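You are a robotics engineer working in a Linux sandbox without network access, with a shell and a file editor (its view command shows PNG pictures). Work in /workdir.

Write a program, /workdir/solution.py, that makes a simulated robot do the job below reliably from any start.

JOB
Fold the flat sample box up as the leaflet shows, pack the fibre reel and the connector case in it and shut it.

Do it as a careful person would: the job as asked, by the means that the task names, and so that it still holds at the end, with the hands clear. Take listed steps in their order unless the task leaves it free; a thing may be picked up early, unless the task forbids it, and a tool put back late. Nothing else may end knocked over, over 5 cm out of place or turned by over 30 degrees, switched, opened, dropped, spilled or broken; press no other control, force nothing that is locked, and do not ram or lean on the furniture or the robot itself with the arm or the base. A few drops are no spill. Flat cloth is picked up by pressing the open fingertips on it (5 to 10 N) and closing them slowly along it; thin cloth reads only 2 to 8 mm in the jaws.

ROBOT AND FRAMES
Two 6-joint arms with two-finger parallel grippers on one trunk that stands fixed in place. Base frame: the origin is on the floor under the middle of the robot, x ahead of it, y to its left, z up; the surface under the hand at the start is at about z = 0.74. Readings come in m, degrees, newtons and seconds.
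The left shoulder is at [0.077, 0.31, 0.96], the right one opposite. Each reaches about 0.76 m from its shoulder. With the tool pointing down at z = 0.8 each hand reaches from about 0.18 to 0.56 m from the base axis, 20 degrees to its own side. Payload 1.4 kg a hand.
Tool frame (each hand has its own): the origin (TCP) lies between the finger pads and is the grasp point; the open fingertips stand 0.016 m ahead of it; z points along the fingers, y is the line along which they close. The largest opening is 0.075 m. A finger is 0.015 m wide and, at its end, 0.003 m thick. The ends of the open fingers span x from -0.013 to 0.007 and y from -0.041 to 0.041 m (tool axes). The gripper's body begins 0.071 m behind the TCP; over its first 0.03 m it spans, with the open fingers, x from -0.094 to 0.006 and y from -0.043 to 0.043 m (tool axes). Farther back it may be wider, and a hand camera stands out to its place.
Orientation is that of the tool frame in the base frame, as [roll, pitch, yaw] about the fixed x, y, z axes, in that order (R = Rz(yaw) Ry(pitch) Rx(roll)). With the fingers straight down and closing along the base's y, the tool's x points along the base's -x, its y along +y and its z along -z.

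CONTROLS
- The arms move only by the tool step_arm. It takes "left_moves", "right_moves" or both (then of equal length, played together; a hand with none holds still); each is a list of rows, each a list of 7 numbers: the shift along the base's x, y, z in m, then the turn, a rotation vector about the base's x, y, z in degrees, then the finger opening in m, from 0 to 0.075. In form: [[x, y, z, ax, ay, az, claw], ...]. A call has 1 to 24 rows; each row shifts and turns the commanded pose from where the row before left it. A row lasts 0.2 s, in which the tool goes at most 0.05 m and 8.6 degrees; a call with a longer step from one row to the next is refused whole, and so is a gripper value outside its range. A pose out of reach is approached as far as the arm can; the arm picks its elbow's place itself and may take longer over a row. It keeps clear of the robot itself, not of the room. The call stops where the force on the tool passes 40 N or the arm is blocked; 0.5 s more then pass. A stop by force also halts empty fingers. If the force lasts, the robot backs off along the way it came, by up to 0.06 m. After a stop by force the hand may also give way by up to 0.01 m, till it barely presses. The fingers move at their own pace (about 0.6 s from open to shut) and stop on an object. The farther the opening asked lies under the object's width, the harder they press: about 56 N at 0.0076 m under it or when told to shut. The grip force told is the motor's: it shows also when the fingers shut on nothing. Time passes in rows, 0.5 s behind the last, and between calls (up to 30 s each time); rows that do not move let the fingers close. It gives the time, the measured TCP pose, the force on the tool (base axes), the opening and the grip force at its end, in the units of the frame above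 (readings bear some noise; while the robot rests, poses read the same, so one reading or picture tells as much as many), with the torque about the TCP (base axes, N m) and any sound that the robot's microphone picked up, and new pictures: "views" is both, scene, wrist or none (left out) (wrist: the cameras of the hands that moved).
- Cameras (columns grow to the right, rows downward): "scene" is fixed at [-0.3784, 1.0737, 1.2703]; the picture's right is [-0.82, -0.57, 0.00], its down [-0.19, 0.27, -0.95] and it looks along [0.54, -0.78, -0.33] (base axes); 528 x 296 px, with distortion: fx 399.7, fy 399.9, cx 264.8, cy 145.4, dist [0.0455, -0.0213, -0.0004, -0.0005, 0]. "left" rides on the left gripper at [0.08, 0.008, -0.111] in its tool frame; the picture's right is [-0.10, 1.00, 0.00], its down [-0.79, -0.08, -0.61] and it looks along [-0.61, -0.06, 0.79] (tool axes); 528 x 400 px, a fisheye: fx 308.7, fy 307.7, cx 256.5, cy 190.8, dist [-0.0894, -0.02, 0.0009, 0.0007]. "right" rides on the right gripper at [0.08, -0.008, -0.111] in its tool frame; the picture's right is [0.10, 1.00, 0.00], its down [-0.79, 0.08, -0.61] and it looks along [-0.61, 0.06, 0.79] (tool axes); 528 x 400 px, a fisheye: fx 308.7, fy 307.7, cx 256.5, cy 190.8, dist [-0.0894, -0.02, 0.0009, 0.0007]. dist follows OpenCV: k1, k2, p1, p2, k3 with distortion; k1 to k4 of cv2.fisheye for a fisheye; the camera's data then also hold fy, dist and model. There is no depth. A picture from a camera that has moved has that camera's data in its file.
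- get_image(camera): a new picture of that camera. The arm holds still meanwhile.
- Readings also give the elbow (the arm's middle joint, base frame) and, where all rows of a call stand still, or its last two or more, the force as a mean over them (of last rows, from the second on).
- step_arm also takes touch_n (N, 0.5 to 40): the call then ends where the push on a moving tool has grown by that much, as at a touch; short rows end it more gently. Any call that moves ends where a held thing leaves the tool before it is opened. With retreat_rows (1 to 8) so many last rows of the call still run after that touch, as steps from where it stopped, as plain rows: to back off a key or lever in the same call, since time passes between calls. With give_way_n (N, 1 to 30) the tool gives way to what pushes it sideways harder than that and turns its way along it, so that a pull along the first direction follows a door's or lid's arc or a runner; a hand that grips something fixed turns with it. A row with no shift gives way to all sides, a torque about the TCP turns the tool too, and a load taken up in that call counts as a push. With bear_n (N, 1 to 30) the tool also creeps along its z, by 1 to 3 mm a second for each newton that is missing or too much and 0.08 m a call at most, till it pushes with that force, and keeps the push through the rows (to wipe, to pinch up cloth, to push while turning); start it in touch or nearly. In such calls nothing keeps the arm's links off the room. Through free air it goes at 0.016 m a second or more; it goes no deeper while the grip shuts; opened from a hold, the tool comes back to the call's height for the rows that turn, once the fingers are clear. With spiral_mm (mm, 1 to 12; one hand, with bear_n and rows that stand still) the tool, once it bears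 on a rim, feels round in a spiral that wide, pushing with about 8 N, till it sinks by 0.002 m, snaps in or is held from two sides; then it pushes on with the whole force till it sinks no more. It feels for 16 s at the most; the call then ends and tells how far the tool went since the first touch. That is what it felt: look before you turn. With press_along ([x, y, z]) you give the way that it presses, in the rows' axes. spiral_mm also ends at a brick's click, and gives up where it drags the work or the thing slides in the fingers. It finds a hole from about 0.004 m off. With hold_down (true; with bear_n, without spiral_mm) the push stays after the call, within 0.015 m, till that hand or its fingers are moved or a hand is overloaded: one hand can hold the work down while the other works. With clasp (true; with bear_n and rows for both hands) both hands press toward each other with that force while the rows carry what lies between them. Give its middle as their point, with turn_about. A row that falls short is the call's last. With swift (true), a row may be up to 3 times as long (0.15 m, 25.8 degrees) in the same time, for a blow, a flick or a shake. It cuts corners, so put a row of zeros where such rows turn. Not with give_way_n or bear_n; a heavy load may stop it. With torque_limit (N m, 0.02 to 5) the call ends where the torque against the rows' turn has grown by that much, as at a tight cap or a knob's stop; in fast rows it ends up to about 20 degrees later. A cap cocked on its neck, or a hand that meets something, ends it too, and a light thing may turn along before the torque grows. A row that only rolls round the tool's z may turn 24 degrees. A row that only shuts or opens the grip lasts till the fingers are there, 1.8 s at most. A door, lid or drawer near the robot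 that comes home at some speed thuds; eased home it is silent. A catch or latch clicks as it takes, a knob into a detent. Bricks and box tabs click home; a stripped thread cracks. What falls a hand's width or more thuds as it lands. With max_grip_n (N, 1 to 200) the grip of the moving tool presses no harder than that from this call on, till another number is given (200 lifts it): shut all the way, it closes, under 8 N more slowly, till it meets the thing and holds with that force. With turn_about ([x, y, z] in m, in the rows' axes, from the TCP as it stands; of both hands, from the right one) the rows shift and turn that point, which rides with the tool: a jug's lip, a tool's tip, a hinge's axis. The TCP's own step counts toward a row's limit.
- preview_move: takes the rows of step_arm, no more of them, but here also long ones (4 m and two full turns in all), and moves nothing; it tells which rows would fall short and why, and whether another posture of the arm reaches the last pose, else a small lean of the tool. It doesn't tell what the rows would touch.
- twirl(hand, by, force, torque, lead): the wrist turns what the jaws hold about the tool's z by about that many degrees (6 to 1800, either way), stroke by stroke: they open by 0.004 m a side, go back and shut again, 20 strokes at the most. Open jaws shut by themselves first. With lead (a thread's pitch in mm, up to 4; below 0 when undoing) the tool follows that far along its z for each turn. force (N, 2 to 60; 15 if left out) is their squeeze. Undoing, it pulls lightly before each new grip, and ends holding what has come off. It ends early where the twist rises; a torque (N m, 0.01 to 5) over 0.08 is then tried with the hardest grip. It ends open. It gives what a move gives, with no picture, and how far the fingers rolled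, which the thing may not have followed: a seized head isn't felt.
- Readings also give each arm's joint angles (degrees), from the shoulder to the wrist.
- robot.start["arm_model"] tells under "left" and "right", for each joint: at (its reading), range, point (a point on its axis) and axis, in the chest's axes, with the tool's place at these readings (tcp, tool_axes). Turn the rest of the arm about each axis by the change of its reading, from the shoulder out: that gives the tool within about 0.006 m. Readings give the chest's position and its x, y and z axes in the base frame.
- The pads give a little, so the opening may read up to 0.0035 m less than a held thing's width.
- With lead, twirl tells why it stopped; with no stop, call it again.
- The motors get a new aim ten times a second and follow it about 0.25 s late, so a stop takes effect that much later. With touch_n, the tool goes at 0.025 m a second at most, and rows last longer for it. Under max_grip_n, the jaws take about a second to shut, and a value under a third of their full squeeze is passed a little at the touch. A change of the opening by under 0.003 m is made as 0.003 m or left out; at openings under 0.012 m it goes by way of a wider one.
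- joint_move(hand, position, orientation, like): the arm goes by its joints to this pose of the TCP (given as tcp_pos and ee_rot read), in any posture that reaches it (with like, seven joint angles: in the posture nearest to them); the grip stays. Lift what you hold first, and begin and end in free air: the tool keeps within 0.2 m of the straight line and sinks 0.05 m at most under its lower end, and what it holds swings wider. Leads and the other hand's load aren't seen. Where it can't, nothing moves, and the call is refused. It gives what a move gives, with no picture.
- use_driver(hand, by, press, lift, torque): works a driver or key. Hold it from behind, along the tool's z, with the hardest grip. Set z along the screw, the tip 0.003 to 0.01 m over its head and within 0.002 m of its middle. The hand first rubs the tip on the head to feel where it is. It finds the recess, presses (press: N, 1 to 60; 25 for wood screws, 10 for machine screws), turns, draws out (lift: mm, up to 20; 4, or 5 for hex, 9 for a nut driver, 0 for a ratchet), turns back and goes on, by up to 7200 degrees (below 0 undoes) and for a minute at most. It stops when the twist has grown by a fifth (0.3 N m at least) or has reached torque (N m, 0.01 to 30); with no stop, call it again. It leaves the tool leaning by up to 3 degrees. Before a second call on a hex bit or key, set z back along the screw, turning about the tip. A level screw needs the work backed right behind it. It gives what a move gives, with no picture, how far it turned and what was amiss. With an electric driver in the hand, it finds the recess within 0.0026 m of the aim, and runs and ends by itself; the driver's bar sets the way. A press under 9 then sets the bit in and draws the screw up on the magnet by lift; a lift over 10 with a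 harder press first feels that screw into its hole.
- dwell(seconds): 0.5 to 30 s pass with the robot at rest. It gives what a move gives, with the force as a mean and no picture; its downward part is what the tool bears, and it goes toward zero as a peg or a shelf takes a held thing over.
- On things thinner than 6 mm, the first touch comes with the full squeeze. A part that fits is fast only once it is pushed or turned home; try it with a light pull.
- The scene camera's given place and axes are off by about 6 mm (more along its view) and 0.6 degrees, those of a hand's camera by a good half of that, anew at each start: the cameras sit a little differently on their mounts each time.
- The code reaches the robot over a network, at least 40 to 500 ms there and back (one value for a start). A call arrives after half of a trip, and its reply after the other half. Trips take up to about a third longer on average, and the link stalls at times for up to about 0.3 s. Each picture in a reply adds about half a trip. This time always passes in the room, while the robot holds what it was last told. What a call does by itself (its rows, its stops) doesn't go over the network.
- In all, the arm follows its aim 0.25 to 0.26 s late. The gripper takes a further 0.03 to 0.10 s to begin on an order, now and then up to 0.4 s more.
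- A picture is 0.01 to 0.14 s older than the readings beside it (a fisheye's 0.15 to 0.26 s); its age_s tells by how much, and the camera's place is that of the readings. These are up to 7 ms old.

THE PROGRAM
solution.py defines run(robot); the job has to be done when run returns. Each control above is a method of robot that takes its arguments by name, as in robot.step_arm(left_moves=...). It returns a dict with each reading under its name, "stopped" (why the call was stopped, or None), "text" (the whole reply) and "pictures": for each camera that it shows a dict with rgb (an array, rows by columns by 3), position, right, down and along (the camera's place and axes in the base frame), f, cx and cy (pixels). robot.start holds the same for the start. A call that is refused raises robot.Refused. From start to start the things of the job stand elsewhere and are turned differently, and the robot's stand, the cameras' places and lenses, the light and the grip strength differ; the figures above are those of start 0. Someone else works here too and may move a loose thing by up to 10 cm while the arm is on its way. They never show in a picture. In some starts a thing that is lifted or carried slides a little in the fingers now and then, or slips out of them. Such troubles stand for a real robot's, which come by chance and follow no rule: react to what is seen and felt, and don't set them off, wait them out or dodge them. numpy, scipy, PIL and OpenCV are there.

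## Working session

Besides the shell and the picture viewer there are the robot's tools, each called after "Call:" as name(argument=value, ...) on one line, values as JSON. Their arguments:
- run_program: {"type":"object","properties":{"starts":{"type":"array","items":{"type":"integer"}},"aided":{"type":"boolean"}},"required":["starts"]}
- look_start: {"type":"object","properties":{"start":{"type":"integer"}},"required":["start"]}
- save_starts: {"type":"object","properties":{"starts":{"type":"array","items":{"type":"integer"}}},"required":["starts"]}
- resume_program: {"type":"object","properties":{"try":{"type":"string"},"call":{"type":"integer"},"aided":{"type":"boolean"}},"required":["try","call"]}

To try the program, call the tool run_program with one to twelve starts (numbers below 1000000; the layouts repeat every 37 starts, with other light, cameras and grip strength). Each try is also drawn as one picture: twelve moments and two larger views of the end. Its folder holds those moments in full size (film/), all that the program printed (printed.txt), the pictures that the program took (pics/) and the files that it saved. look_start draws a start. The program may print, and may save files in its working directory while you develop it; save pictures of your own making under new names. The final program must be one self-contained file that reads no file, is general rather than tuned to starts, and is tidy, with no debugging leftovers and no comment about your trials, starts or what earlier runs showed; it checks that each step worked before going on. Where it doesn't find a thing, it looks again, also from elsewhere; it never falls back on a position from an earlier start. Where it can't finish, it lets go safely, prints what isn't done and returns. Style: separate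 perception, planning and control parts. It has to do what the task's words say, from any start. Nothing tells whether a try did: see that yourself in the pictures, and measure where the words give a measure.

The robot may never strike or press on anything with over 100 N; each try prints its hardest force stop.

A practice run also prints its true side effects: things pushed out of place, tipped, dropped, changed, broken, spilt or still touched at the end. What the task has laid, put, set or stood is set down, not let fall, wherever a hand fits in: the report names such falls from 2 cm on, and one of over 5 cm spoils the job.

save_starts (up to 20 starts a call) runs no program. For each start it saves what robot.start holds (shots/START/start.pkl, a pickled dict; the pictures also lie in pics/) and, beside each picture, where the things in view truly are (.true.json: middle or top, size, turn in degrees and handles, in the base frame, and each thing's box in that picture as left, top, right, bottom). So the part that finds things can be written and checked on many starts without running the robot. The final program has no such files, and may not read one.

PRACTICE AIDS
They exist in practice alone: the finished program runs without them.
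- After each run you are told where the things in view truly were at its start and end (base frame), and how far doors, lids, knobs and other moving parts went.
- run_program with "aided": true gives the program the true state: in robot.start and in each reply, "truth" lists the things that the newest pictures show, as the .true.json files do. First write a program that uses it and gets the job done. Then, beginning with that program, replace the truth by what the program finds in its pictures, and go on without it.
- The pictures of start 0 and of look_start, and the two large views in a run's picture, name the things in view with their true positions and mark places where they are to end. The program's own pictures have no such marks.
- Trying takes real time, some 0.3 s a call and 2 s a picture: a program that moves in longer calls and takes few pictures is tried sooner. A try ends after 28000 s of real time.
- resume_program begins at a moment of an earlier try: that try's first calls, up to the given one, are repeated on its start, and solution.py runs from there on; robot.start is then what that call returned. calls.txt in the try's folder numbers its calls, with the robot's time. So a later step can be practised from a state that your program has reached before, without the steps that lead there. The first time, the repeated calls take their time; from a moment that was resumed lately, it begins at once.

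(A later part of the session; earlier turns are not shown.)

```bash
cd /workdir; cat src/80_job.py src/75_look.py
```

```text
# ---------------------------------------------------------------------------
# The job
# ---------------------------------------------------------------------------

class Job:
    def __init__(self, robot):
        self.rig = Rig(robot)
        self.planner = Planner(self.rig, None, Box(on_table(0, 0, 0)))
        self.tactics = Tactics(self.planner)
        self.worker = Worker(self.rig, self.planner)
        self.lookout = Lookout(self.worker)
        self.at_work = []

    @property
    def box(self):
        return self.planner.box

    @staticmethod
    def insist(condition, trouble):
        if not condition:
            raise Trouble(trouble)

    def position(self, steps, focus):
        """Move the box until it lies well for some steps."""
        for _ in range(4):
            worth, move = self.tactics.place_for(self.box, steps, focus)
            self.worker.note("position", 1000 * worth, move)
            if move is None:
                return
            if isinstance(move, Carry):
                self.lookout.observe(pose=self.worker.carry(move))
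            else:
                self.worker.drag(*move.drags, poses=move.poses)
                self.lookout.observe(pose=move.poses[-1])
            if self.tactics.worth(self.box, steps, worth - 0.004) > worth - 0.004 > -0.03:
                return

    def planned(self, method, name):
        plan, self.at_work = method(self.box, name, self.worker.hold), [name]
        self.worker.note("plan", name, 1000 * plan.worth, plan.stroke, plan.hold, plan.rock)
        if plan.worth < -0.03:
            raise Trouble(f"the hands cannot get at the {kind(name)}")
        return plan

    def ready(self, method, name):
        """Plan a stroke and put the holding hand in place."""
        plan = self.planned(method, name)
        self.worker.press(plan.hold)
        self.planner.tried.append(plan.stroke)
        return plan.stroke

    def lid_ajar(self, least):
        """Bend the lid's crease a little, so that the blank rocks and its edges can be got under."""
        for _ in range(5):
            if self.box.angle("lid") >= least:
                return
            if self.box.angle("lid") < 3.5:
                self.position([(self.tactics.prise, "lid"), (self.tactics.lift, "lid")], (0, 0.2))
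                self.lookout.observe({"lid": springs_back(self.worker.prise(self.ready(self.tactics.prise, "lid")))})
            else:
                self.position([(self.tactics.lift, "lid")], (0, 0.2))
                self.worker.lift(self.ready(self.tactics.lift, "lid"))
                self.lookout.observe({"lid": 26})
        raise Trouble("the lid cannot be lifted")

    def ajar(self, name, least, focus):
        """Bend a flat panel so far that it stays off the table."""
        for _ in range(4):
            if self.box.angle(name) >= least:
                return
            self.lid_ajar(15)
            self.position([(self.tactics.pinch, name)], focus)
            plan, lid = self.planned(self.tactics.pinch, name), self.box.angle("lid")
            self.worker.let_go()
            if plan.rock:
                level = self.box
                self.worker.press(plan.rock)
                self.lookout.observe({each: level.sagged().angle(each) for each in ("lid", "back")}, name, rocked=True)
                plan.stroke.rocking = self.box.rocked().pose @ inv(level.pose)
            self.worker.pinch(plan.stroke, plan.hold)
            self.planner.tried.append(plan.stroke)
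            self.lookout.observe({name: 35 if name == "front" else 48, "lid": lid})
        self.insist(self.box.angle(name) >= least, f"the {kind(name)} cannot be lifted")

    def fold_over(self, name, focus, low, high, end, seconds=0):
        """Crease a panel until it comes to rest between two angles."""
        for _ in range(3):
            if self.box.angle(name) >= low:
                return
            self.position([(self.tactics.sweep, name)], focus)
            self.worker.sweep(self.ready(self.tactics.sweep, name), self.box.angle(name), end, seconds)
            self.lookout.observe({name: (low + high) / 2})
            end = min(174, end + np.clip(((low + high) / 2 - self.box.angle(name)) / 0.85, 0, 10))
        self.insist(self.box.angle(name) > low - 10, f"the {kind(name)} springs back")

    def fold_side(self):
        """Fold up a side that is not yet up; of two, the one that is easier to get at."""
        sides = [side for side in SIDES if self.box.angle(side) < 70]
        if sides:
            name = max(sides, key=lambda side: 1 if len(sides) == 1 or self.box.angle(side) > 12 else self.tactics.place_for(
                self.box, [(self.tactics.pinch, side)], (side[1] * 0.06, 0), 0)[0])
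            self.ajar(name, 12, (name[1] * 0.06, 0))
            self.fold_over(name, (name[1] * 0.06, 0), 85, 99, 165, 6)

    def fold_tuck(self, name, *details):
        """Crease a wing or the flap of the lid."""
        focus = (0, 0.24) if name == "flap" else (name[1] * 0.06, 0.2)
        self.ajar(name, 30, focus)
        self.fold_over(name, focus, *details)

    def square(self, name, outward, inward):
        """Set a side upright again that leans by more than so many degrees."""
        if not -outward < self.box.angle(name) - 90 < inward:
            self.position([(self.tactics.square, name)], (name[1] * 0.06, 0))
            self.worker.carry(self.planned(self.tactics.square, name).stroke)
            self.lookout.observe({name: (self.box.angle(name) + 180) / 3})

    def tuck_ear(self, name, slack=0):
        """Turn an ear in. The back wall only gets past ears that have come all the way round."""
        low, high, end, seconds = (79, 93, 161, 0) if name in FRONT_EARS else (88, 100, 171, 1)
        for _ in range(3):
            if self.box.angle(name) >= low - slack:
                return
            self.position([(self.tactics.tuck, name)], (name[1] * 0.06, -0.07 if name in FRONT_EARS else 0.07))
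            self.square(("side", name[1]), 18, 8)
            self.worker.tuck(self.ready(self.tactics.tuck, name), self.box.angle(name), end, seconds)
            self.lookout.observe({name: (low + high) / 2})
            end, seconds = min(174, end + 8), seconds + 2
        self.insist(self.box.angle(name) > low - 10, f"a {kind(name)} does not stay in")

    def roll_front(self):
        """Raise the front wall and roll the inner wall over, till its tabs are in their slots."""
        rolled, curled, clicks = {"inner": 100, "rim": 80, "front": 89}, {"inner": 68, "rim": 33, "front": 30}, 0
        for again in range(4):
            for ear in FRONT_EARS:
                self.tuck_ear(ear, 10)
            for side in SIDES:
                self.square(side, 4, 6)
            if not self.box.curled():
                self.ajar("front", 15, (0, -0.06))
            self.position([(self.tactics.roll, "front")], (0, -0.06))
            clicks += self.worker.roll(self.ready(self.tactics.roll, "front"), self.box)
            self.lookout.observe(rolled)
            if clicks > 1 or clicks and again:
                break
            self.lookout.observe(curled)
            clicks *= self.box.rolled()
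        self.insist(clicks or self.box.rolled(), "the tabs of the front wall do not catch")
        self.planner.box, self.lookout.latched = self.box.folded(rolled), rolled

    def raise_back(self):
        """Crease the back wall so that it stays half up, with the lid above it."""
        for _ in range(3):
            for ear in BACK_EARS:
                self.tuck_ear(ear, 4)
            self.position([(self.tactics.raise_back, "back"), (self.tactics.shut, "back")], (0, 0.06))
            stroke = self.ready(self.tactics.raise_back, "back")
            reached = self.worker.raise_back(stroke)
            self.worker.release_back(stroke)
            self.lookout.observe({"back": 38, "lid": 32} if reached > 80 else {"back": 20, "lid": 50})
            if reached > 80 and self.box.angle("back") > 20:
                return
            for ear in BACK_EARS:
                self.lookout.observe({ear: 80})
        self.insist(self.box.angle("back") > 20, "the back wall does not stay up")

    def shut(self):
        """Shut the lid, with the wings and the flap inside, and see that it stays down."""
        for _ in range(4):
            self.position([(self.tactics.shut, "back")], (0, 0.03))
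            plan = self.planned(self.tactics.shut, "back")
            self.worker.let_go()
            self.worker.shut(plan.stroke, plan.horn, plan.hold, self.box.angle("flap"))
            self.rig.robot.dwell(seconds=5)
            self.lookout.observe({"lid": 92, "back": 88, "flap": 87})
            if self.box.angle("back") + self.box.angle("lid") > 172:
                return
        raise Trouble("the lid does not stay down")

    def transfer(self, item, arrived, targets, remedy):
        """Bring an item to one of the places that a function gives. It is looked at from just above before and after."""
        worker, remedied = self.worker, False
        worker.let_go()
        for _ in range(8):
            if arrived(item):
                return
            plan = self.tactics.transfer(self.box, item, targets(item))
            move, expected = plan.stroke, item.pose
            if plan.worth < (-0.05 if remedied else -0.005) or move is None:
                remedied = True
                remedy(item)
                continue
            self.worker.note("transfer", item.name, 1000 * plan.worth, move.hand, 1000 * move.target[:2, 3], 1000 * max(pose[2, 3] - TABLE_Z for pose in move.way))
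            worker.retire(other(move.hand))
            worker.go(move.hand, move.goal(item.pose, OPEN, 0.055))
            if self.lookout.check(item, move.hand) and norm(to_vector(inv(expected) @ item.pose) * (1, 1, 1, 0.1, 0.1, 0.1)) < 0.02:
                self.worker.note("moved", 1000 * (item.pose - expected)[:2, 3])
                worker.transfer(move)
                self.lookout.check(item, move.hand)
                self.worker.note("landed", 1000 * (item.pose - move.target)[:2, 3])
        self.insist(arrived(item), f"the {item.name} cannot be carried")

    def draw_near(self, item):
        """Slide an item that cannot be taken toward the robot."""
        drag = self.tactics.draw_near(item)
        if drag is None:
            raise Trouble(f"the {item.name} is out of reach")
        self.worker.drag(drag)
        item.pose = frame(drag.path[-1] - drag.path[0]) @ item.pose
        self.lookout.locate(item)

    def put_aside(self):
        """Find the items and clear the middle of the table of them."""
        planner, pictures = self.planner, self.lookout.pictures
        plain, first = plan_view(pictures, "plain", (0.4, -0.42), 0.25, 0.005, TABLE_Z)
        plain = cv2.blur(plain, (25, 25))
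        for name in Item.SIZES:
            item = Item(name, on_table(0.45, -0.2, 0))
            self.lookout.locate(item, pictures * (name not in planner.items))
            planner.items[name] = item

        def places(item):
            nearest = max(0.28, planner.room.edge[0, 3] + 0.055)
            spots = [np.array([nearest + x, y, TABLE_Z]) for x in np.arange(0, 0.22, 0.035) for y in (-0.405, -0.435, -0.465, -0.5)]
            spots = [spot for spot in spots if all(norm(each.pose[:3, 3] - spot) > 0.09 for each in planner.items.values() if each is not item)]
            liked = nearest + 0.105 * (item.name == "case")
            costs = [0.05 * (1 - plain[tuple(((spot[:2] - first) / 0.005).astype(int))]) + 0.05 * abs(spot[1] + 0.435)
                     + 0.05 * abs(spot[0] - liked) for spot in spots]
            turns = (0, 1, 2, 3) if item.name == "case" else np.arange(0, 4, 0.5)
            return [(on_table(*spots[i][:2], np.pi / 2 * quarters), costs[i] - min(costs)) for i in np.argsort(costs)[:5] for quarters in turns]

        for item in sorted(planner.items.values(), key=lambda item: norm(item.pose[:2, 3] - (0.3, -0.4))):
            self.transfer(item, lambda item: item.pose[1, 3] < -0.385, places, self.draw_near)

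    def pack(self):
        """Lay the case along one wall of the box and the reel beside it."""
        planner = self.planner
        for name in sorted(planner.items):
            self.transfer(planner.items[name], lambda item: item.lies_in(self.box), lambda item: self.tactics.places_in(self.box, item),
                          lambda item: self.position([(self.tactics.pack, each) for each in planner.items], (0, 0)))
            planner.packed[name] = Item(name, inv(self.box.pose) @ planner.items.pop(name).pose)
            self.lookout.observe(name="floor")

    def steps(self):
        """The steps of the job, each with its title."""
        steps = [("looking round", self.lookout.survey), ("clearing the table", self.put_aside),
                 ("loosening the lid", partial(self.lid_ajar, 22))]
        steps += [("raising a side", self.fold_side)] * 2
        steps += [(f"tucking in a {kind(ear)}", partial(self.tuck_ear, ear)) for ear in FRONT_EARS + BACK_EARS]
        steps += [("rolling the front wall", self.roll_front)]
        steps += [("creasing a wing", partial(self.fold_tuck, wing, 87, 105, 172, 2)) for wing in WINGS]
        steps += [("creasing the flap", partial(self.fold_tuck, "flap", 55, 75, 128))]
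        return steps + [("raising the back wall", self.raise_back), ("packing", self.pack), ("shutting the lid", self.shut)]

    def attempt(self, title, step):
        """Do a step; after trouble, let go, look again and start it over. Tells whether it is done."""
        self.planner.tried.clear()
        for again in range(3):
            try:
                if again:
                    self.worker.withdraw()
                    if step != self.lookout.survey:
                        self.lookout.observe({name: self.box.angle(name) for name in self.at_work})
                step()
                return True
            except Exception as trouble:
                print(f"Trouble in {title}: {trouble}.")
        return False

    def run(self):
        steps = self.steps()
        try:
            while steps and self.attempt(*steps[0]):
                steps.pop(0)
        finally:
            with suppress(Exception):
                self.worker.withdraw()
            print("Not done: " + ", ".join(title for title, _ in steps) + "." if steps else "The box is folded, packed and shut.")


def run(robot):
    Job(robot).run()
# ---------------------------------------------------------------------------
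# Looking: the cameras go where they see, and the planner's beliefs follow
# ---------------------------------------------------------------------------

class Lookout:
    def __init__(self, worker):
        self.worker, self.rig, self.planner = worker, worker.rig, worker.planner
        self.pictures, self.latched, self.unseen = [], {}, None

    def look_at(self, focus, groups, hands=HANDS, distances=(0.16, 0.21), avoid=(), enough=0.45):
        """Bring a free hand to a good view of groups of points, away from some earlier ones, and take a picture."""
        worker, rig = self.worker, self.rig
        stances = list(product(range(0, 360, 45), (0, 20, -15), [0], distances))

        def merit(hand, q):
            camera = rig.camera(hand, q)
            return (0.6 * np.mean([self.planner.box.shows(points, camera) for points in groups])
                    - 0.05 * abs(q - rig.servos[hand].aim).max() - 0.3 * camera[2, 3]
                    - sum(2 * max(0, 0.18 - norm(camera[:3, 3] - seen.pose[:3, 3])) for seen in avoid))

        for _ in range(2):
            views = [(share + merit(hand, q), share, hand, goal) for hand in hands if not (worker.hold and worker.hold.hand == hand)
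                     for share, goal, q in self.planner.viewpoints(hand, focus, groups, stances)]
            _, share, hand, goal = max(views, key=lambda view: view[0], default=(0, 0, None, None))
            if share > enough or not self.clear_the_view(hand):
                break
        if hand is None:
            return rig.look(hands[-1])
        worker.go(hand, goal)
        return rig.look(hand)

    def clear_the_view(self, looking):
        return any([self.worker.retire(hand) for hand in HANDS if hand != looking])

    def look_around(self, x, y, hand):
        """A picture of the table about a place, from high up."""
        points = np.array(list(product(x + np.linspace(-0.12, 0.12, 5), y + np.linspace(-0.2, 0.2, 7), [TABLE_Z])))
        return self.look_at(np.array([x, y, TABLE_Z]), [points], [hand], (0.2, 0.25))

    def survey(self):
        """Find the blank, calibrate both arms by it, and find the leaflet and the table's edge."""
        rig, planner, scene = self.rig, self.planner, self.rig.look_from_afar()
        self.pictures = [rig.look(hand) for hand in HANDS]
        edge = find_edge(self.pictures + [rig.first_pictures[hand] for hand in HANDS])[0]
        planner.room = Room(edge, frame((-0.03, 0, 0)) @ find_leaflet([scene])[0])
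        for place in ((0.4, 0.25, "left"), (0.4, -0.1, "right"), (0.4, 0.05, "left"), None):
            pose, score = search_blank(self.pictures + [scene])
            if score > 0.5:
                break
            if place is None:
                raise Trouble("the flat box is not to be seen")
            self.pictures.append(self.look_around(*place))
        planner.box = Box(pose)
        rig.calibration.begin(pose)
        postures = {hand: [] for hand in HANDS}
        for hand, count in (("left", 5), ("right", 6), ("left", 1)):
            self.worker.retire(other(hand))
            self.calibrate(hand, count, postures[hand])
        self.worker.note("sights", len(rig.calibration.sightings), 10 * rig.calibration.solve())
        if rig.calibration.solve() > 16:
            raise Trouble("the flat box has been moved")
        planner.box = Box(rig.calibration.place)
        self.pictures.append(self.look_around(0.42, -0.3, "right"))
        for picture in self.pictures:
            picture.pose = rig.camera(picture.hand, picture.joints)
        leaflet, score = find_leaflet(self.pictures, frame((0.03, 0, 0)) @ planner.room.leaflet)
        self.worker.note("leaflet", 1000 * planner.room.leaflet[:2, 3], 1000 * leaflet[:2, 3], 100 * score)
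        planner.room = Room(find_edge(self.pictures)[0], leaflet if score > 0.03 else planner.room.leaflet)

    def calibrate(self, hand, count, taken):
        """Look at the blank from postures that differ as much as can be from those taken so far."""
        rig, calibration, fitted = self.rig, self.rig.calibration, 0
        stances = list(product(range(0, 360, 30), (-12, 10, 28), (-18, 0, 18), (0.11, 0.18)))
        nearest = np.clip(apply(inv(calibration.place), (0.39, 0.02, TABLE_Z))[1], -0.06, 0.19)
        views = [view for y in (nearest, 0.6 * nearest + 0.025) for view in self.planner.viewpoints(
            hand, apply(calibration.place, (0, y, 0)), [apply(calibration.place, BLANK_EDGE[0][::5])], stances)]
        views = [view for view in views if view[0] > 0.55 * max(view[0] for view in views) and view[2][2] > np.radians(48)]
        for _ in range((count + 4) * bool(views)):
            _, goal, q = max(views, key=lambda view: view[0] * min(
                [norm((view[2] - seen) * (1.5, 1.5, 1.5, 1, 1, 0.5)) for seen in taken] or [1 / (1 + norm(view[2] - rig.servos[hand].aim))]))
            taken.append(q)
            self.worker.go(hand, goal)
            picture = rig.look(hand)
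            self.pictures.append(picture)
            fit = fit_blank(picture, search_blank([picture], calibration.place)[0])
            if fit is not None:
                calibration.add(hand, picture.joints, *fit)
                fitted += 1
            if fitted == count:
                break
        if 2 * fitted < count:
            raise Trouble(f"the {hand} camera cannot make out the flat box")

    def observe(self, folds=(), name=None, pose=None, rocked=False):
        """Bring the belief about the box up to date after a move that should have given it some folds or a pose.

        One panel, by default the first of the folds, is looked at above all. A doubtful fit gets more views."""
        planner, folds, pictures = self.planner, dict(folds), []
        name = name or next(iter(folds), None)
        before, worked = self.unseen or (planner.box, [])
        self.unseen = before, [*worked, *folds]
        planner.box = planner.box.at(planner.box.pose if pose is None else pose).folded({**self.latched, **folds})
        tracker = Tracker(before, planner.box, self.unseen[1], rocked, self.latched)
        if not rocked:
            self.worker.let_go()
        for least in (0.72, 0.62, 0.5):
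            box = planner.box
            groups = [box.corners()] + ([box.outline(name)] if name else [])
            focus = np.mean([box.middle()] + [group.mean(0) for group in groups[1:] * 2], axis=0)
            pictures.append(self.look_at(focus, groups, avoid=pictures, enough=0.3 if rocked else 0.7))
            fit = tracker.fit(pictures[-1])
            self.worker.note("fit", 100 * fit.quality(), name and 100 * fit.quality(name), fit.doubts.get(name))
            if fit.quality() > 0.4:
                planner.box, self.unseen = fit.box, None
            sure = name not in folds or len(pictures) > 1 or fit.doubts[name] < 3.5 and fit.quality(name) > 0.5
            if fit.quality() > least and sure:
                return
        if self.unseen:
            raise Trouble("the box is not to be made out")

    def check(self, item, hand):
        """Look at an item from where a hand is, or else search for it; tells whether it was seen from there."""
        pose, score = find_item(item, [self.rig.look(hand)])
        if score > 0.5:
            item.seen_at(pose)
        else:
            self.locate(item)
        return score > 0.5

    def locate(self, item, pictures=()):
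        """Find an item in some pictures or else in new ones: where it was or seems to be, and then anywhere."""
        pictures = list(pictures)
        pose, score = find_item(item, pictures, True) if pictures else (item.pose, 0)
        x, y = (pose if score > 0.3 else item.pose)[:2, 3]
        for place in ((min(x, 0.55), y, "right"), (0.42, -0.3, "right"), (0.45, -0.05, "right"), (0.42, 0.1, "left")):
            if score > 0.5:
                break
            pictures.append(self.look_around(*place))
            pose, score = max((find_item(item, seen, True) for seen in (pictures, pictures[-1:])), key=lambda found: found[1])
        if score < 0.35:
            raise Trouble(f"the {item.name} is not to be seen")
        item.seen_at(pose)
```

```bash
cd /workdir; cat src/64_steps.py; cat dev/ed.py dev/wrapper.py
```

```text
GOOD = 0.012            # worth of a plan that needs no bettering


class Plan:
    """A stroke of one hand, with the hold that the other hand keeps meanwhile."""

    def __init__(self, worth=-1.0, stroke=None, hold=None):
        self.worth, self.stroke, self.hold = worth, stroke, hold
        self.rock = self.horn = None

    def spring(self, box):
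        """Tell the holds on the lid how far it stands off the table until they press it."""
        for hold in (self.rock, self.hold):
            local = apply(inv(box.rocked().pose @ box.motions["lid"]), hold.spot) if hold else (0, 0)
            if local[1] > LID_Y:
                hold.sprung = box.on("lid", *local[:2]) - hold.spot
        return self


class Tactics:
    """Plans the steps of the folding: which hand does what, and where the box has to lie for it."""

    def __init__(self, planner):
        self.planner = planner

    def together(self, box, strokes, touched, spots, press, slack, present=None, hands=HANDS, held=("lid",)):
        """The best stroke and hold, by either hand; `slack` is how far aside the hold may be."""
        planner, best = self.planner, Plan()
        spots = [spot for spot in spots if planner.room.inside(spot) > 0.02]

        def cost(stroke, hold):
            return 0.3 * max(0, abs(apply(inv(stroke.crease), hold.spot)[1]) - slack)

        for hand in hands:
            firsts = planner.ranked(hand, strokes(hand), box, touched)[:8]
            if firsts and 1.3 * firsts[0][0] > best.worth and firsts[0][0] > -0.02 and spots:
                seconds = planner.ranked(other(hand), Hold.options(other(hand), spots, press), box, held)[:30]
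                if present and present.hand != hand:
                    seconds += [(worth + 0.004, *rest) for worth, *rest in planner.ranked(other(hand), [present], box, held)]
                best = max(best, Plan(*planner.best_pair(firsts, seconds, cost)), key=lambda plan: plan.worth)
        return best

    def level_stroke(self, way, box, name, touched, slack, present, spots=None, press=15.0, hands=HANDS, **details):
        length, width, alongs, levers, asides = FOLDS[kind(name)]
        spots = spots or [apply(box.crease(name, aside), (lever, 0, CARD / 2)) for lever in levers for aside in asides]

        def strokes(hand):
            return [option for along in alongs
                    for option in way.options(hand, box.crease(name, along), length, CREASE_MOMENT * width, **details)]

        return self.together(box, strokes, touched, spots, press, slack, present, hands)

    def prise(self, box, name, present=None):
        plan = self.level_stroke(Prise, box, name, ["lid", "flap"], 0.015, present, press=14)
        if plan.stroke and self.planner.room.inside(apply(plan.stroke.crease, (-plan.stroke.length, 0, 0))) < 0.025:
            return Plan()
        return plan

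    def lift(self, box, name, present=None):
        return self.level_stroke(Lift, box, name, ["lid", "flap"], 0.05, present)

    def pinch(self, box, name, present=None):
        """A pinch. A panel of the floor is first raised off the table by a press on the lid.
        The front wall is taken by the inner wall, and the floor is held while it is turned up."""
        length, _, alongs, levers, asides = FOLDS[kind(name)]
        panel, root, touched = ("inner", 0.0498, ["rim", "inner"]) if name == "front" else (name, 0, [])
        rocks = PANELS[name][0] == "floor"
        lying = box.sagged().rocked() if rocks else box

        def strokes(hand):
            return [option for along in alongs for option in Pinch.options(
                hand, box.crease(panel, along), length - root,
                start=box.angle(panel), root=root, rocking=lying.pose @ inv(box.pose))]

        if not rocks:
            return max((Plan(*self.planner.ranked(hand, strokes(hand), box, [name, "lid"])[0][:2]) for hand in HANDS),
                       key=lambda plan: plan.worth)
        hands = ["right" if box.pose[1, 1] > 0 else "left"]
        spots = [lying.on("lid", x, y) for x in (-0.04, 0, 0.04) for y in (0.16, 0.19)]
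        plan = self.together(box, strokes, [name] + touched, spots, 6, 1.0, None, hands)
        plan.rock, plan.hold = plan.hold, None
        if plan.stroke and root:
            hand, spots = plan.rock.hand, [box.point(x, y) for x in asides for y in (-0.01, 0.02)]
            beside = self.planner.reach(plan.stroke.hand, plan.stroke.keys()[3:], box, [name] + touched)
            worth, plan.hold, _ = self.planner.ranked(hand, Hold.options(hand, spots, 12), box, ["lid"], beside)[0]
            plan.worth = min(plan.worth, worth + 0.004)
        return plan.spring(box)

    @staticmethod
    def laid(box, name):
        """The box as it lies when the parent of a panel is pressed onto the table."""
        return box.sagged().rocked() if PANELS[name][0] == "lid" else box

    def sweep(self, box, name, present=None):
        touched = [name] + [child for child, panel in PANELS.items() if panel[0] == name]
        return self.level_stroke(Sweep, self.laid(box, name), name, touched, 0.09, present).spring(box)

    def roll(self, box, name, present=None):
        spots = [box.point(x, y) for x in (-0.035, 0, 0.035) for y in (0.03, 0.05)]
        touched = ["front", "rim", "inner", ("front ear", 1), ("front ear", -1)]
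        return self.level_stroke(Roll, box, name, touched, 0.06, present, spots, 12)

    def lid_strokes(self, way, hand, box):
        _, width, alongs, _, _ = FOLDS["back"]
        length = WALL + 0.005 if way is Raise else 0.085
        return [option for along in alongs for option in way.options(
            hand, box.crease("back", along), length, CREASE_MOMENT * width, box=box)]

    def raise_back(self, box, name, present=None):
        spots = [box.point(x, y) for x in (-0.035, 0, 0.035) for y in (-0.015, 0.01)]
        return self.together(box.folded({"back": 90, "lid": 35}), lambda hand: self.lid_strokes(Raise, hand, box),
                             BACK_PARTS + SIDES, spots, 13, 0.09, present, held=[])

    def shut(self, box, name, present=None):
        planner, hand = self.planner, "left" if box.pose[1, 1] > 0 else "right"
        if box.angle("back") < 20:
            box = box.folded({"back": 35, "lid": 32})
        horns = [option for along in (0, -0.025, 0.025) for option in Shoehorn.options(other(hand), box.crease("back", along))]
        worth, stroke, horn = planner.best_pair(
            planner.ranked(hand, self.lid_strokes(Shut, hand, box), box, BACK_PARTS + SIDES)[:10],
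            planner.ranked(other(hand), horns, box, FRONT_PARTS + BACK_PARTS)[:10],
            lambda a, b: 0.15 * norm(a.crease[:3, 3] - b.crease[:3, 3]) + 0.05 * abs(apply(inv(box.pose), b.crease[:3, 3])[0]))
        plan = Plan(max(worth, -1), stroke, horn and horn.hold())
        plan.horn = horn
        return plan

    def tuck(self, box, name, present=None):
        crease = box.folded({("side", name[1]): 85}).crease(name, -0.012 * name[1])
        spots = [box.point(x, y) for x in (-0.04, 0.04) for y in [-0.04, 0.04] + [-0.145] * (box.angle("front") < 5)]
        spots += [box.point(x, 0.1) for x in (-0.04, 0.04) if box.angle("back") < 5]
        return self.together(box, lambda hand: Tuck.options(hand, crease, 0.04, CREASE_MOMENT * 0.038),
                             [name, ("side", name[1])], spots, 12, 1.0, present)

    def worth(self, box, steps, enough):
        """The worth of the poorest of some steps (planning method, panel), if it is above `enough`."""
        least = 1.0
        for method, name in steps:
            least = min(least, method(box, name).worth)
            if least <= enough:
                break
        return least

    def clearance(self, box):
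        """How far the box keeps from the leaflet and the robot."""
        points = np.pad(box.corners(), ((0, 0), (0, 1)))
        gaps = [self.planner.room.leaflet_gap(points), gap_to_block(points, *BODY_BLOCKS[1])]
        high = points[points[:, 2] > TABLE_Z + 0.03]
        gaps += [gap_to_block(high, BODY_BLOCKS[0][0] - 0.03 * UP, BODY_BLOCKS[0][1])] if len(high) else []
        return min(gaps)

    def room_for(self, box):
        """How far the box keeps from all things around and from falling off the table."""
        room, corners = self.planner.room, box.corners()
        gaps = [self.clearance(box), room.inside(box.middle()) - 0.03, room.inside(box.outline("floor")).min() + 0.045]
        return min(gaps + [item.gap_to_outline(corners) for item in self.planner.items.values()])

    def off_leaflet(self, box, pose):
        """A pose of the box, drawn back a little if that gets it clear of the leaflet."""
        lack = 0.015 - self.planner.room.leaflet_gap(np.pad(box.at(pose).corners(), ((0, 0), (0, 1))))
        return frame((-lack / 0.88, 0, 0)) @ pose if 0 < lack < 0.022 else pose

    def way_to(self, box, pose):
        """Poses of the box on its way to another pose."""
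        middle = frame(apply(inv(box.pose), box.middle()) * (1, 1, 0))
        count = int(max(norm(pose[:3, 3] - box.pose[:3, 3]) / 0.02,
                        np.degrees(abs(wrap(heading(pose) - heading(box.pose)))) / 5)) + 2
        return [blend(box.pose @ middle, pose @ middle, t) @ inv(middle) for t in np.linspace(0, 1, count)]

    @staticmethod
    def walls(box):
        """The walls by which the box can be taken."""
        walls = [("side", s) for s in (1, -1) if 35 < box.angle(("side", s)) < 110]
        return walls + ["front"] * box.rolled()

    def mover(self, box, pose):
        """The best way to bring the box to a pose: by a standing wall if there is one, else by dragging."""
        planner, poses = self.planner, self.way_to(box, pose)
        walls = self.walls(box)
        clear = min(self.room_for(box.at(on_way)) for on_way in poses)
        if clear < min(0.012, self.room_for(box) - 0.003):
            return -1.0, None
        if walls:
            ranking = [self.carries(hand, [option for wall in walls for option in Carry.options(hand, box, wall, poses)], box)[0]
                       for hand in HANDS]
            return max(ranking, key=lambda entry: entry[0])[:2]
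        turning = abs(wrap(heading(pose) - heading(box.pose))) > 0.02
        spots = [(0, 0.05), (0, 0), (0, 0.095)]
        if turning:
            spots = list(product((-0.104, 0.104), [-0.1, 0.098] + [0.2] * (box.angle("lid") < 3)))
        paths = [np.array([apply(on_way, (*spot, CARD)) for on_way in poses]) for spot in spots]
        paths = [path for path in paths if planner.room.inside(path).min() > 0.02]
        left, right = (planner.ranked(hand, Drag.options(hand, paths), box)[:25] for hand in HANDS)
        if turning:
            worth, *drags = planner.best_pair(left, right, lambda a, b: 0.05 * max(0, 0.3 - norm(a.spot - b.spot)))
        else:
            worth, *drags = max(left + right, key=lambda entry: entry[0], default=(-1, None))[:2]
        return max(worth, -1), Slide(poses, *drags)

    def carries(self, hand, options, box):
        """Rank grips on the walls; a wall that hangs over the table's edge is better left alone."""
        options = list(options)
        for option in options:
            option.cost += 0.3 * max(0, 0.015 - self.planner.room.inside(option.goal(box.pose).pose[:3, 3]))
        return self.planner.ranked(hand, options, box, SIDES + ["front", "rim", "inner"])

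    def square(self, box, name, present=None):
        """A grip on a wall that sets it upright."""
        ranking = [self.carries(hand, Carry.options(hand, box, name, [box.pose]), box)[0] for hand in HANDS]
        return Plan(*max(ranking, key=lambda entry: entry[0])[:2])

    def detour(self, box, pose, stops):
        """The first of two moves that bring the box to a pose by way of one of some stops, and the ease of both."""
        def length(start, end):
            return norm(end[:3, 3] - start[:3, 3]) + 0.1 * abs(wrap(heading(end) - heading(start)))

        for stop in sorted(stops, key=lambda stop: length(box.pose, stop) + length(stop, pose))[:60]:
            onward = self.mover(box.at(stop), pose)[0]
            ease, move = self.mover(box, stop) if onward > 0 else (-1, None)
            if ease > 0:
                return min(ease, onward), move
        return -1.0, None

    def place_for(self, box, steps, focus, detours=5):
        """How well the box can lie for some steps, and the move that brings it there (None to stay).
        Where no near place will do, it may take a second move."""
        best, yaw = (self.worth(box, steps, -1) + 0.003 + min(0, self.room_for(box) - 0.01), None), heading(box.pose)

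        def effort(pose):
            x, y, _ = apply(pose, (*focus, 0))
            return (0.01 * norm(pose[:3, 3] - box.pose[:3, 3]) + 0.02 * np.hypot(x - 0.38, 0.5 * (y - 0.02))
                    + 0.005 * abs(np.sin(heading(pose))) + 0.002 * (not self.walls(box) and abs(wrap(heading(pose) - yaw)) > 0.02))

        for far, turns, enough in ((False, range(-3, 4), GOOD), (True, range(-7, 9), 0.004)):
            if far and (best[0] > -0.002 or not detours):
                break
            yaws = [np.pi * (round(yaw / np.pi) + each / 8) for each in turns]
            if not self.walls(box):
                yaws = [yaw] + [each for each in yaws if abs(each - yaw) > 0.15]
            poses = [self.off_leaflet(box, on_table(x, y, each) @ frame((-focus[0], -focus[1], 0)))
                     for each in yaws for x in np.arange(0.26, 0.52, 0.03) for y in np.arange(-0.26 if far else -0.12, 0.24, 0.07)]
            stops = [pose for pose in poses if far and self.room_for(box.at(pose)) > 0.012]
            for pose in sorted(stops if far else poses, key=effort):
                if best[0] > enough - effort(pose):
                    break
                room = self.room_for(box.at(pose))
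                loss = effort(pose) + 0.3 * max(0, 0.03 - room)
                worth = self.worth(box.at(pose), steps, best[0] + loss) - loss if room > 0.012 else -1
                if worth > max(best[0], -0.004 if far else -1):
                    ease, move = self.mover(box, pose)
                    if far and ease < 0 and detours:
                        (ease, move), detours = self.detour(box, pose, stops), detours - 1
                    best = max(best, (min(worth, ease + 0.004), move), key=lambda entry: entry[0])
        return best

    def transfer(self, box, item, targets):
        """The best way to bring an item to one of some (pose, cost) targets."""
        planner, ranking = self.planner, []
        for hand in HANDS:
            grasps = [Transfer(hand, item, grasp, item.pose, cost) for grasp, cost in Transfer.grasps(item)]
            grasps = [entry[1] for entry in planner.ranked(hand, grasps, box, [item.name])[:8] if entry[0] > -0.03]
            options = [Transfer(hand, item, each.grasp, target, each.cost + cost) for each in grasps for target, cost in targets]
            ranking += planner.ranked(hand, options, box, [item.name])
        best, tried = Plan(-0.05), []
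        vias = [None] + [box.point(*(0.17 * rz(angle)[:2, 0]), 0) for angle in range(0, 360, 45)]
        for worth, move, _ in sorted(ranking, key=lambda entry: -entry[0]):
            rotation = (move.target @ move.grasp)[:3, :3]
            if worth > best.worth + 0.004 and len(tried) < 10 and all(norm(rotation - each) > 0.5 for each in tried):
                tried.append(rotation)
                for via in vias:
                    cost, way = self.carrying_way(box, move, via, worth - best.worth - 0.001)
                    if way:
                        best, move.way = Plan(worth - cost, move), way
        return best

    def places_in(self, box, item):
        """Where an item may lie in the box: along one of its walls, and opposite to what is in it already."""
        spots = np.array([(0.036, 0.002), (-0.036, 0.002), (0, 0.032), (0, -0.029)])
        for packed in self.planner.packed.values():
            spots = [max([*spots, *product((-0.045, 0.045), (-0.03, 0.033))], key=lambda spot: min(
                packed.gap(np.array([(*spot, 0.012, 0.027)])), 0.008) - 0.1 * norm(spot))]
        return [(box.pose @ frame((x, y, CARD), rz(angle)), 0.002 * (x == 0)) for x, y in spots
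                for angle in (range(0, 360, 30) if item.name == "reel" else (90, 270) if x else (0, 180))]

    def pack(self, box, name, present=None):
        """The way of an item into a box whose lid does not stand between them."""
        item = self.planner.items[name]
        x, y, _ = apply(inv(box.pose), item.pose[:3, 3])
        return Plan() if y > 0.8 * abs(x) else self.transfer(box, item, self.places_in(box, item))

    def draw_near(self, item):
        """The best way to slide an item toward the right shoulder by a press on its top; None if there is none."""
        planner, options = self.planner, []
        toward = np.degrees(np.arctan2(-0.3 - item.pose[1, 3], 0.06 - item.pose[0, 3]))
        ends = [apply(item.pose, (x * item.size[0], 0, item.size[2])) for x in ((-0.25, 0.25) if item.name == "case" else (0,))]
        for swerve, length in product((0, 30, -30, 60, -60), (0.12, 0.08)):
            shift = length * rz(toward + swerve)[:, 0]
            loads = np.concatenate([item.balls(frame(share * shift) @ item.pose) for share in np.linspace(0.2, 1, 5)])
            gaps = [each.gap(loads) for each in planner.items.values() if each is not item]
            if min(gaps + [planner.box.gap(loads), planner.room.inside(item.pose[:3, 3] + shift) - 0.05]) > 0.01:
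                options += [Drag("right", max(ends, key=lambda end: end @ shift) + np.outer((0, 1), shift), tilted(toward, angle, toward + camera),
                                 0.0001 * (angle + abs(swerve)) - 0.1 * length)
                            for angle, camera in product((10, 25, 35, 43), (0, 90, -90, 180))]
        return next((drag for worth, drag, _ in planner.ranked("right", options, None, [item.name]) if worth > -0.03), None)

    def carrying_way(self, box, move, via, limit):
        """Poses on which an item is carried as low as can be, and their cost; no poses if that passes a limit."""
        planner, item, model = self.planner, move.item, self.planner.rig.model(move.hand)
        ends = [item.pose[:3, 3] * (1, 1, 0), move.target[:3, 3] * (1, 1, 0)]
        points = spread_out(np.array(ends[:1] + [via * (1, 1, 0)] + ends[1:] if via is not None else ends), 0.015)
        poses = [frame(point + TABLE_Z * UP, blend(item.pose, move.target, min(t, 1))[:3, :3])
                 for point, t in zip(points, np.linspace(0, 1.6, len(points)))]

        def clear(pose, height):
            q = model.joints(move.goal(pose, 0, height).pose)
            if joint_room(q) < 1:
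                return False
            hand, load = model.hull(q, item.size[1]), item.balls(frame(height * UP) @ pose)
            gaps = [planner.leeway(hand, hand, box, [item.name]), box.gap(load), planner.room.leaflet_gap(load)]
            gaps += [each.gap(carried(inv(box.pose), load)) for each in planner.packed.values()]
            return min(gaps + [each.gap(load) for each in planner.items.values() if each is not item]) > 0.004

        heights, cost = [], 0.0 if via is None else 0.002
        for pose in poses[::-1]:
            heights.append(next((height for height in (0.014, 0.04, 0.056, 0.09) if clear(pose, height)), 9))
            cost += 0.02 * max(0, heights[-1] - 0.056) + 0.002 * (planner.room.inside(pose[:3, 3]) < 0.02)
            if cost > limit:
                return cost, []
        heights = maximum_filter1d(heights[::-1], 5)
        joints = [model.joints(move.goal(pose, 0, height).pose) for pose, height in zip(poses, heights)]
        if min(map(joint_room, joints)) < 0.5 or abs(np.diff(joints, axis=0)).max() > 1.0:
            return cost, []
        return cost, [frame(height * UP) @ pose for pose, height in zip(poses, heights)]


def sub(f,a,b,n=1):
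    s=open(f).read();assert a in s,(f,a);open(f,'w').write(s.replace(a,b,n))
def cut(f,a,b,new=''):
    s=open(f).read();i=s.index(a);j=s.index(b,i);open(f,'w').write(s[:i]+new+s[j:])
import glob
H,ARM,HULL,B,SEE,CAL,C,P,W,S,A,J=[(glob.glob(f'/workdir/src/{n}_*.py')+[''])[0] for n in '00 10 15 20 30 40 50 60 62 64 70 80'.split()]
L='/workdir/src/75_look.py'
TR='/workdir/src/35_track.py'
import sys; sys.path.insert(0,'/workdir/dev')
from e4 import *
def run(robot):
    MODE['scene']=True
    go(robot,15)
```

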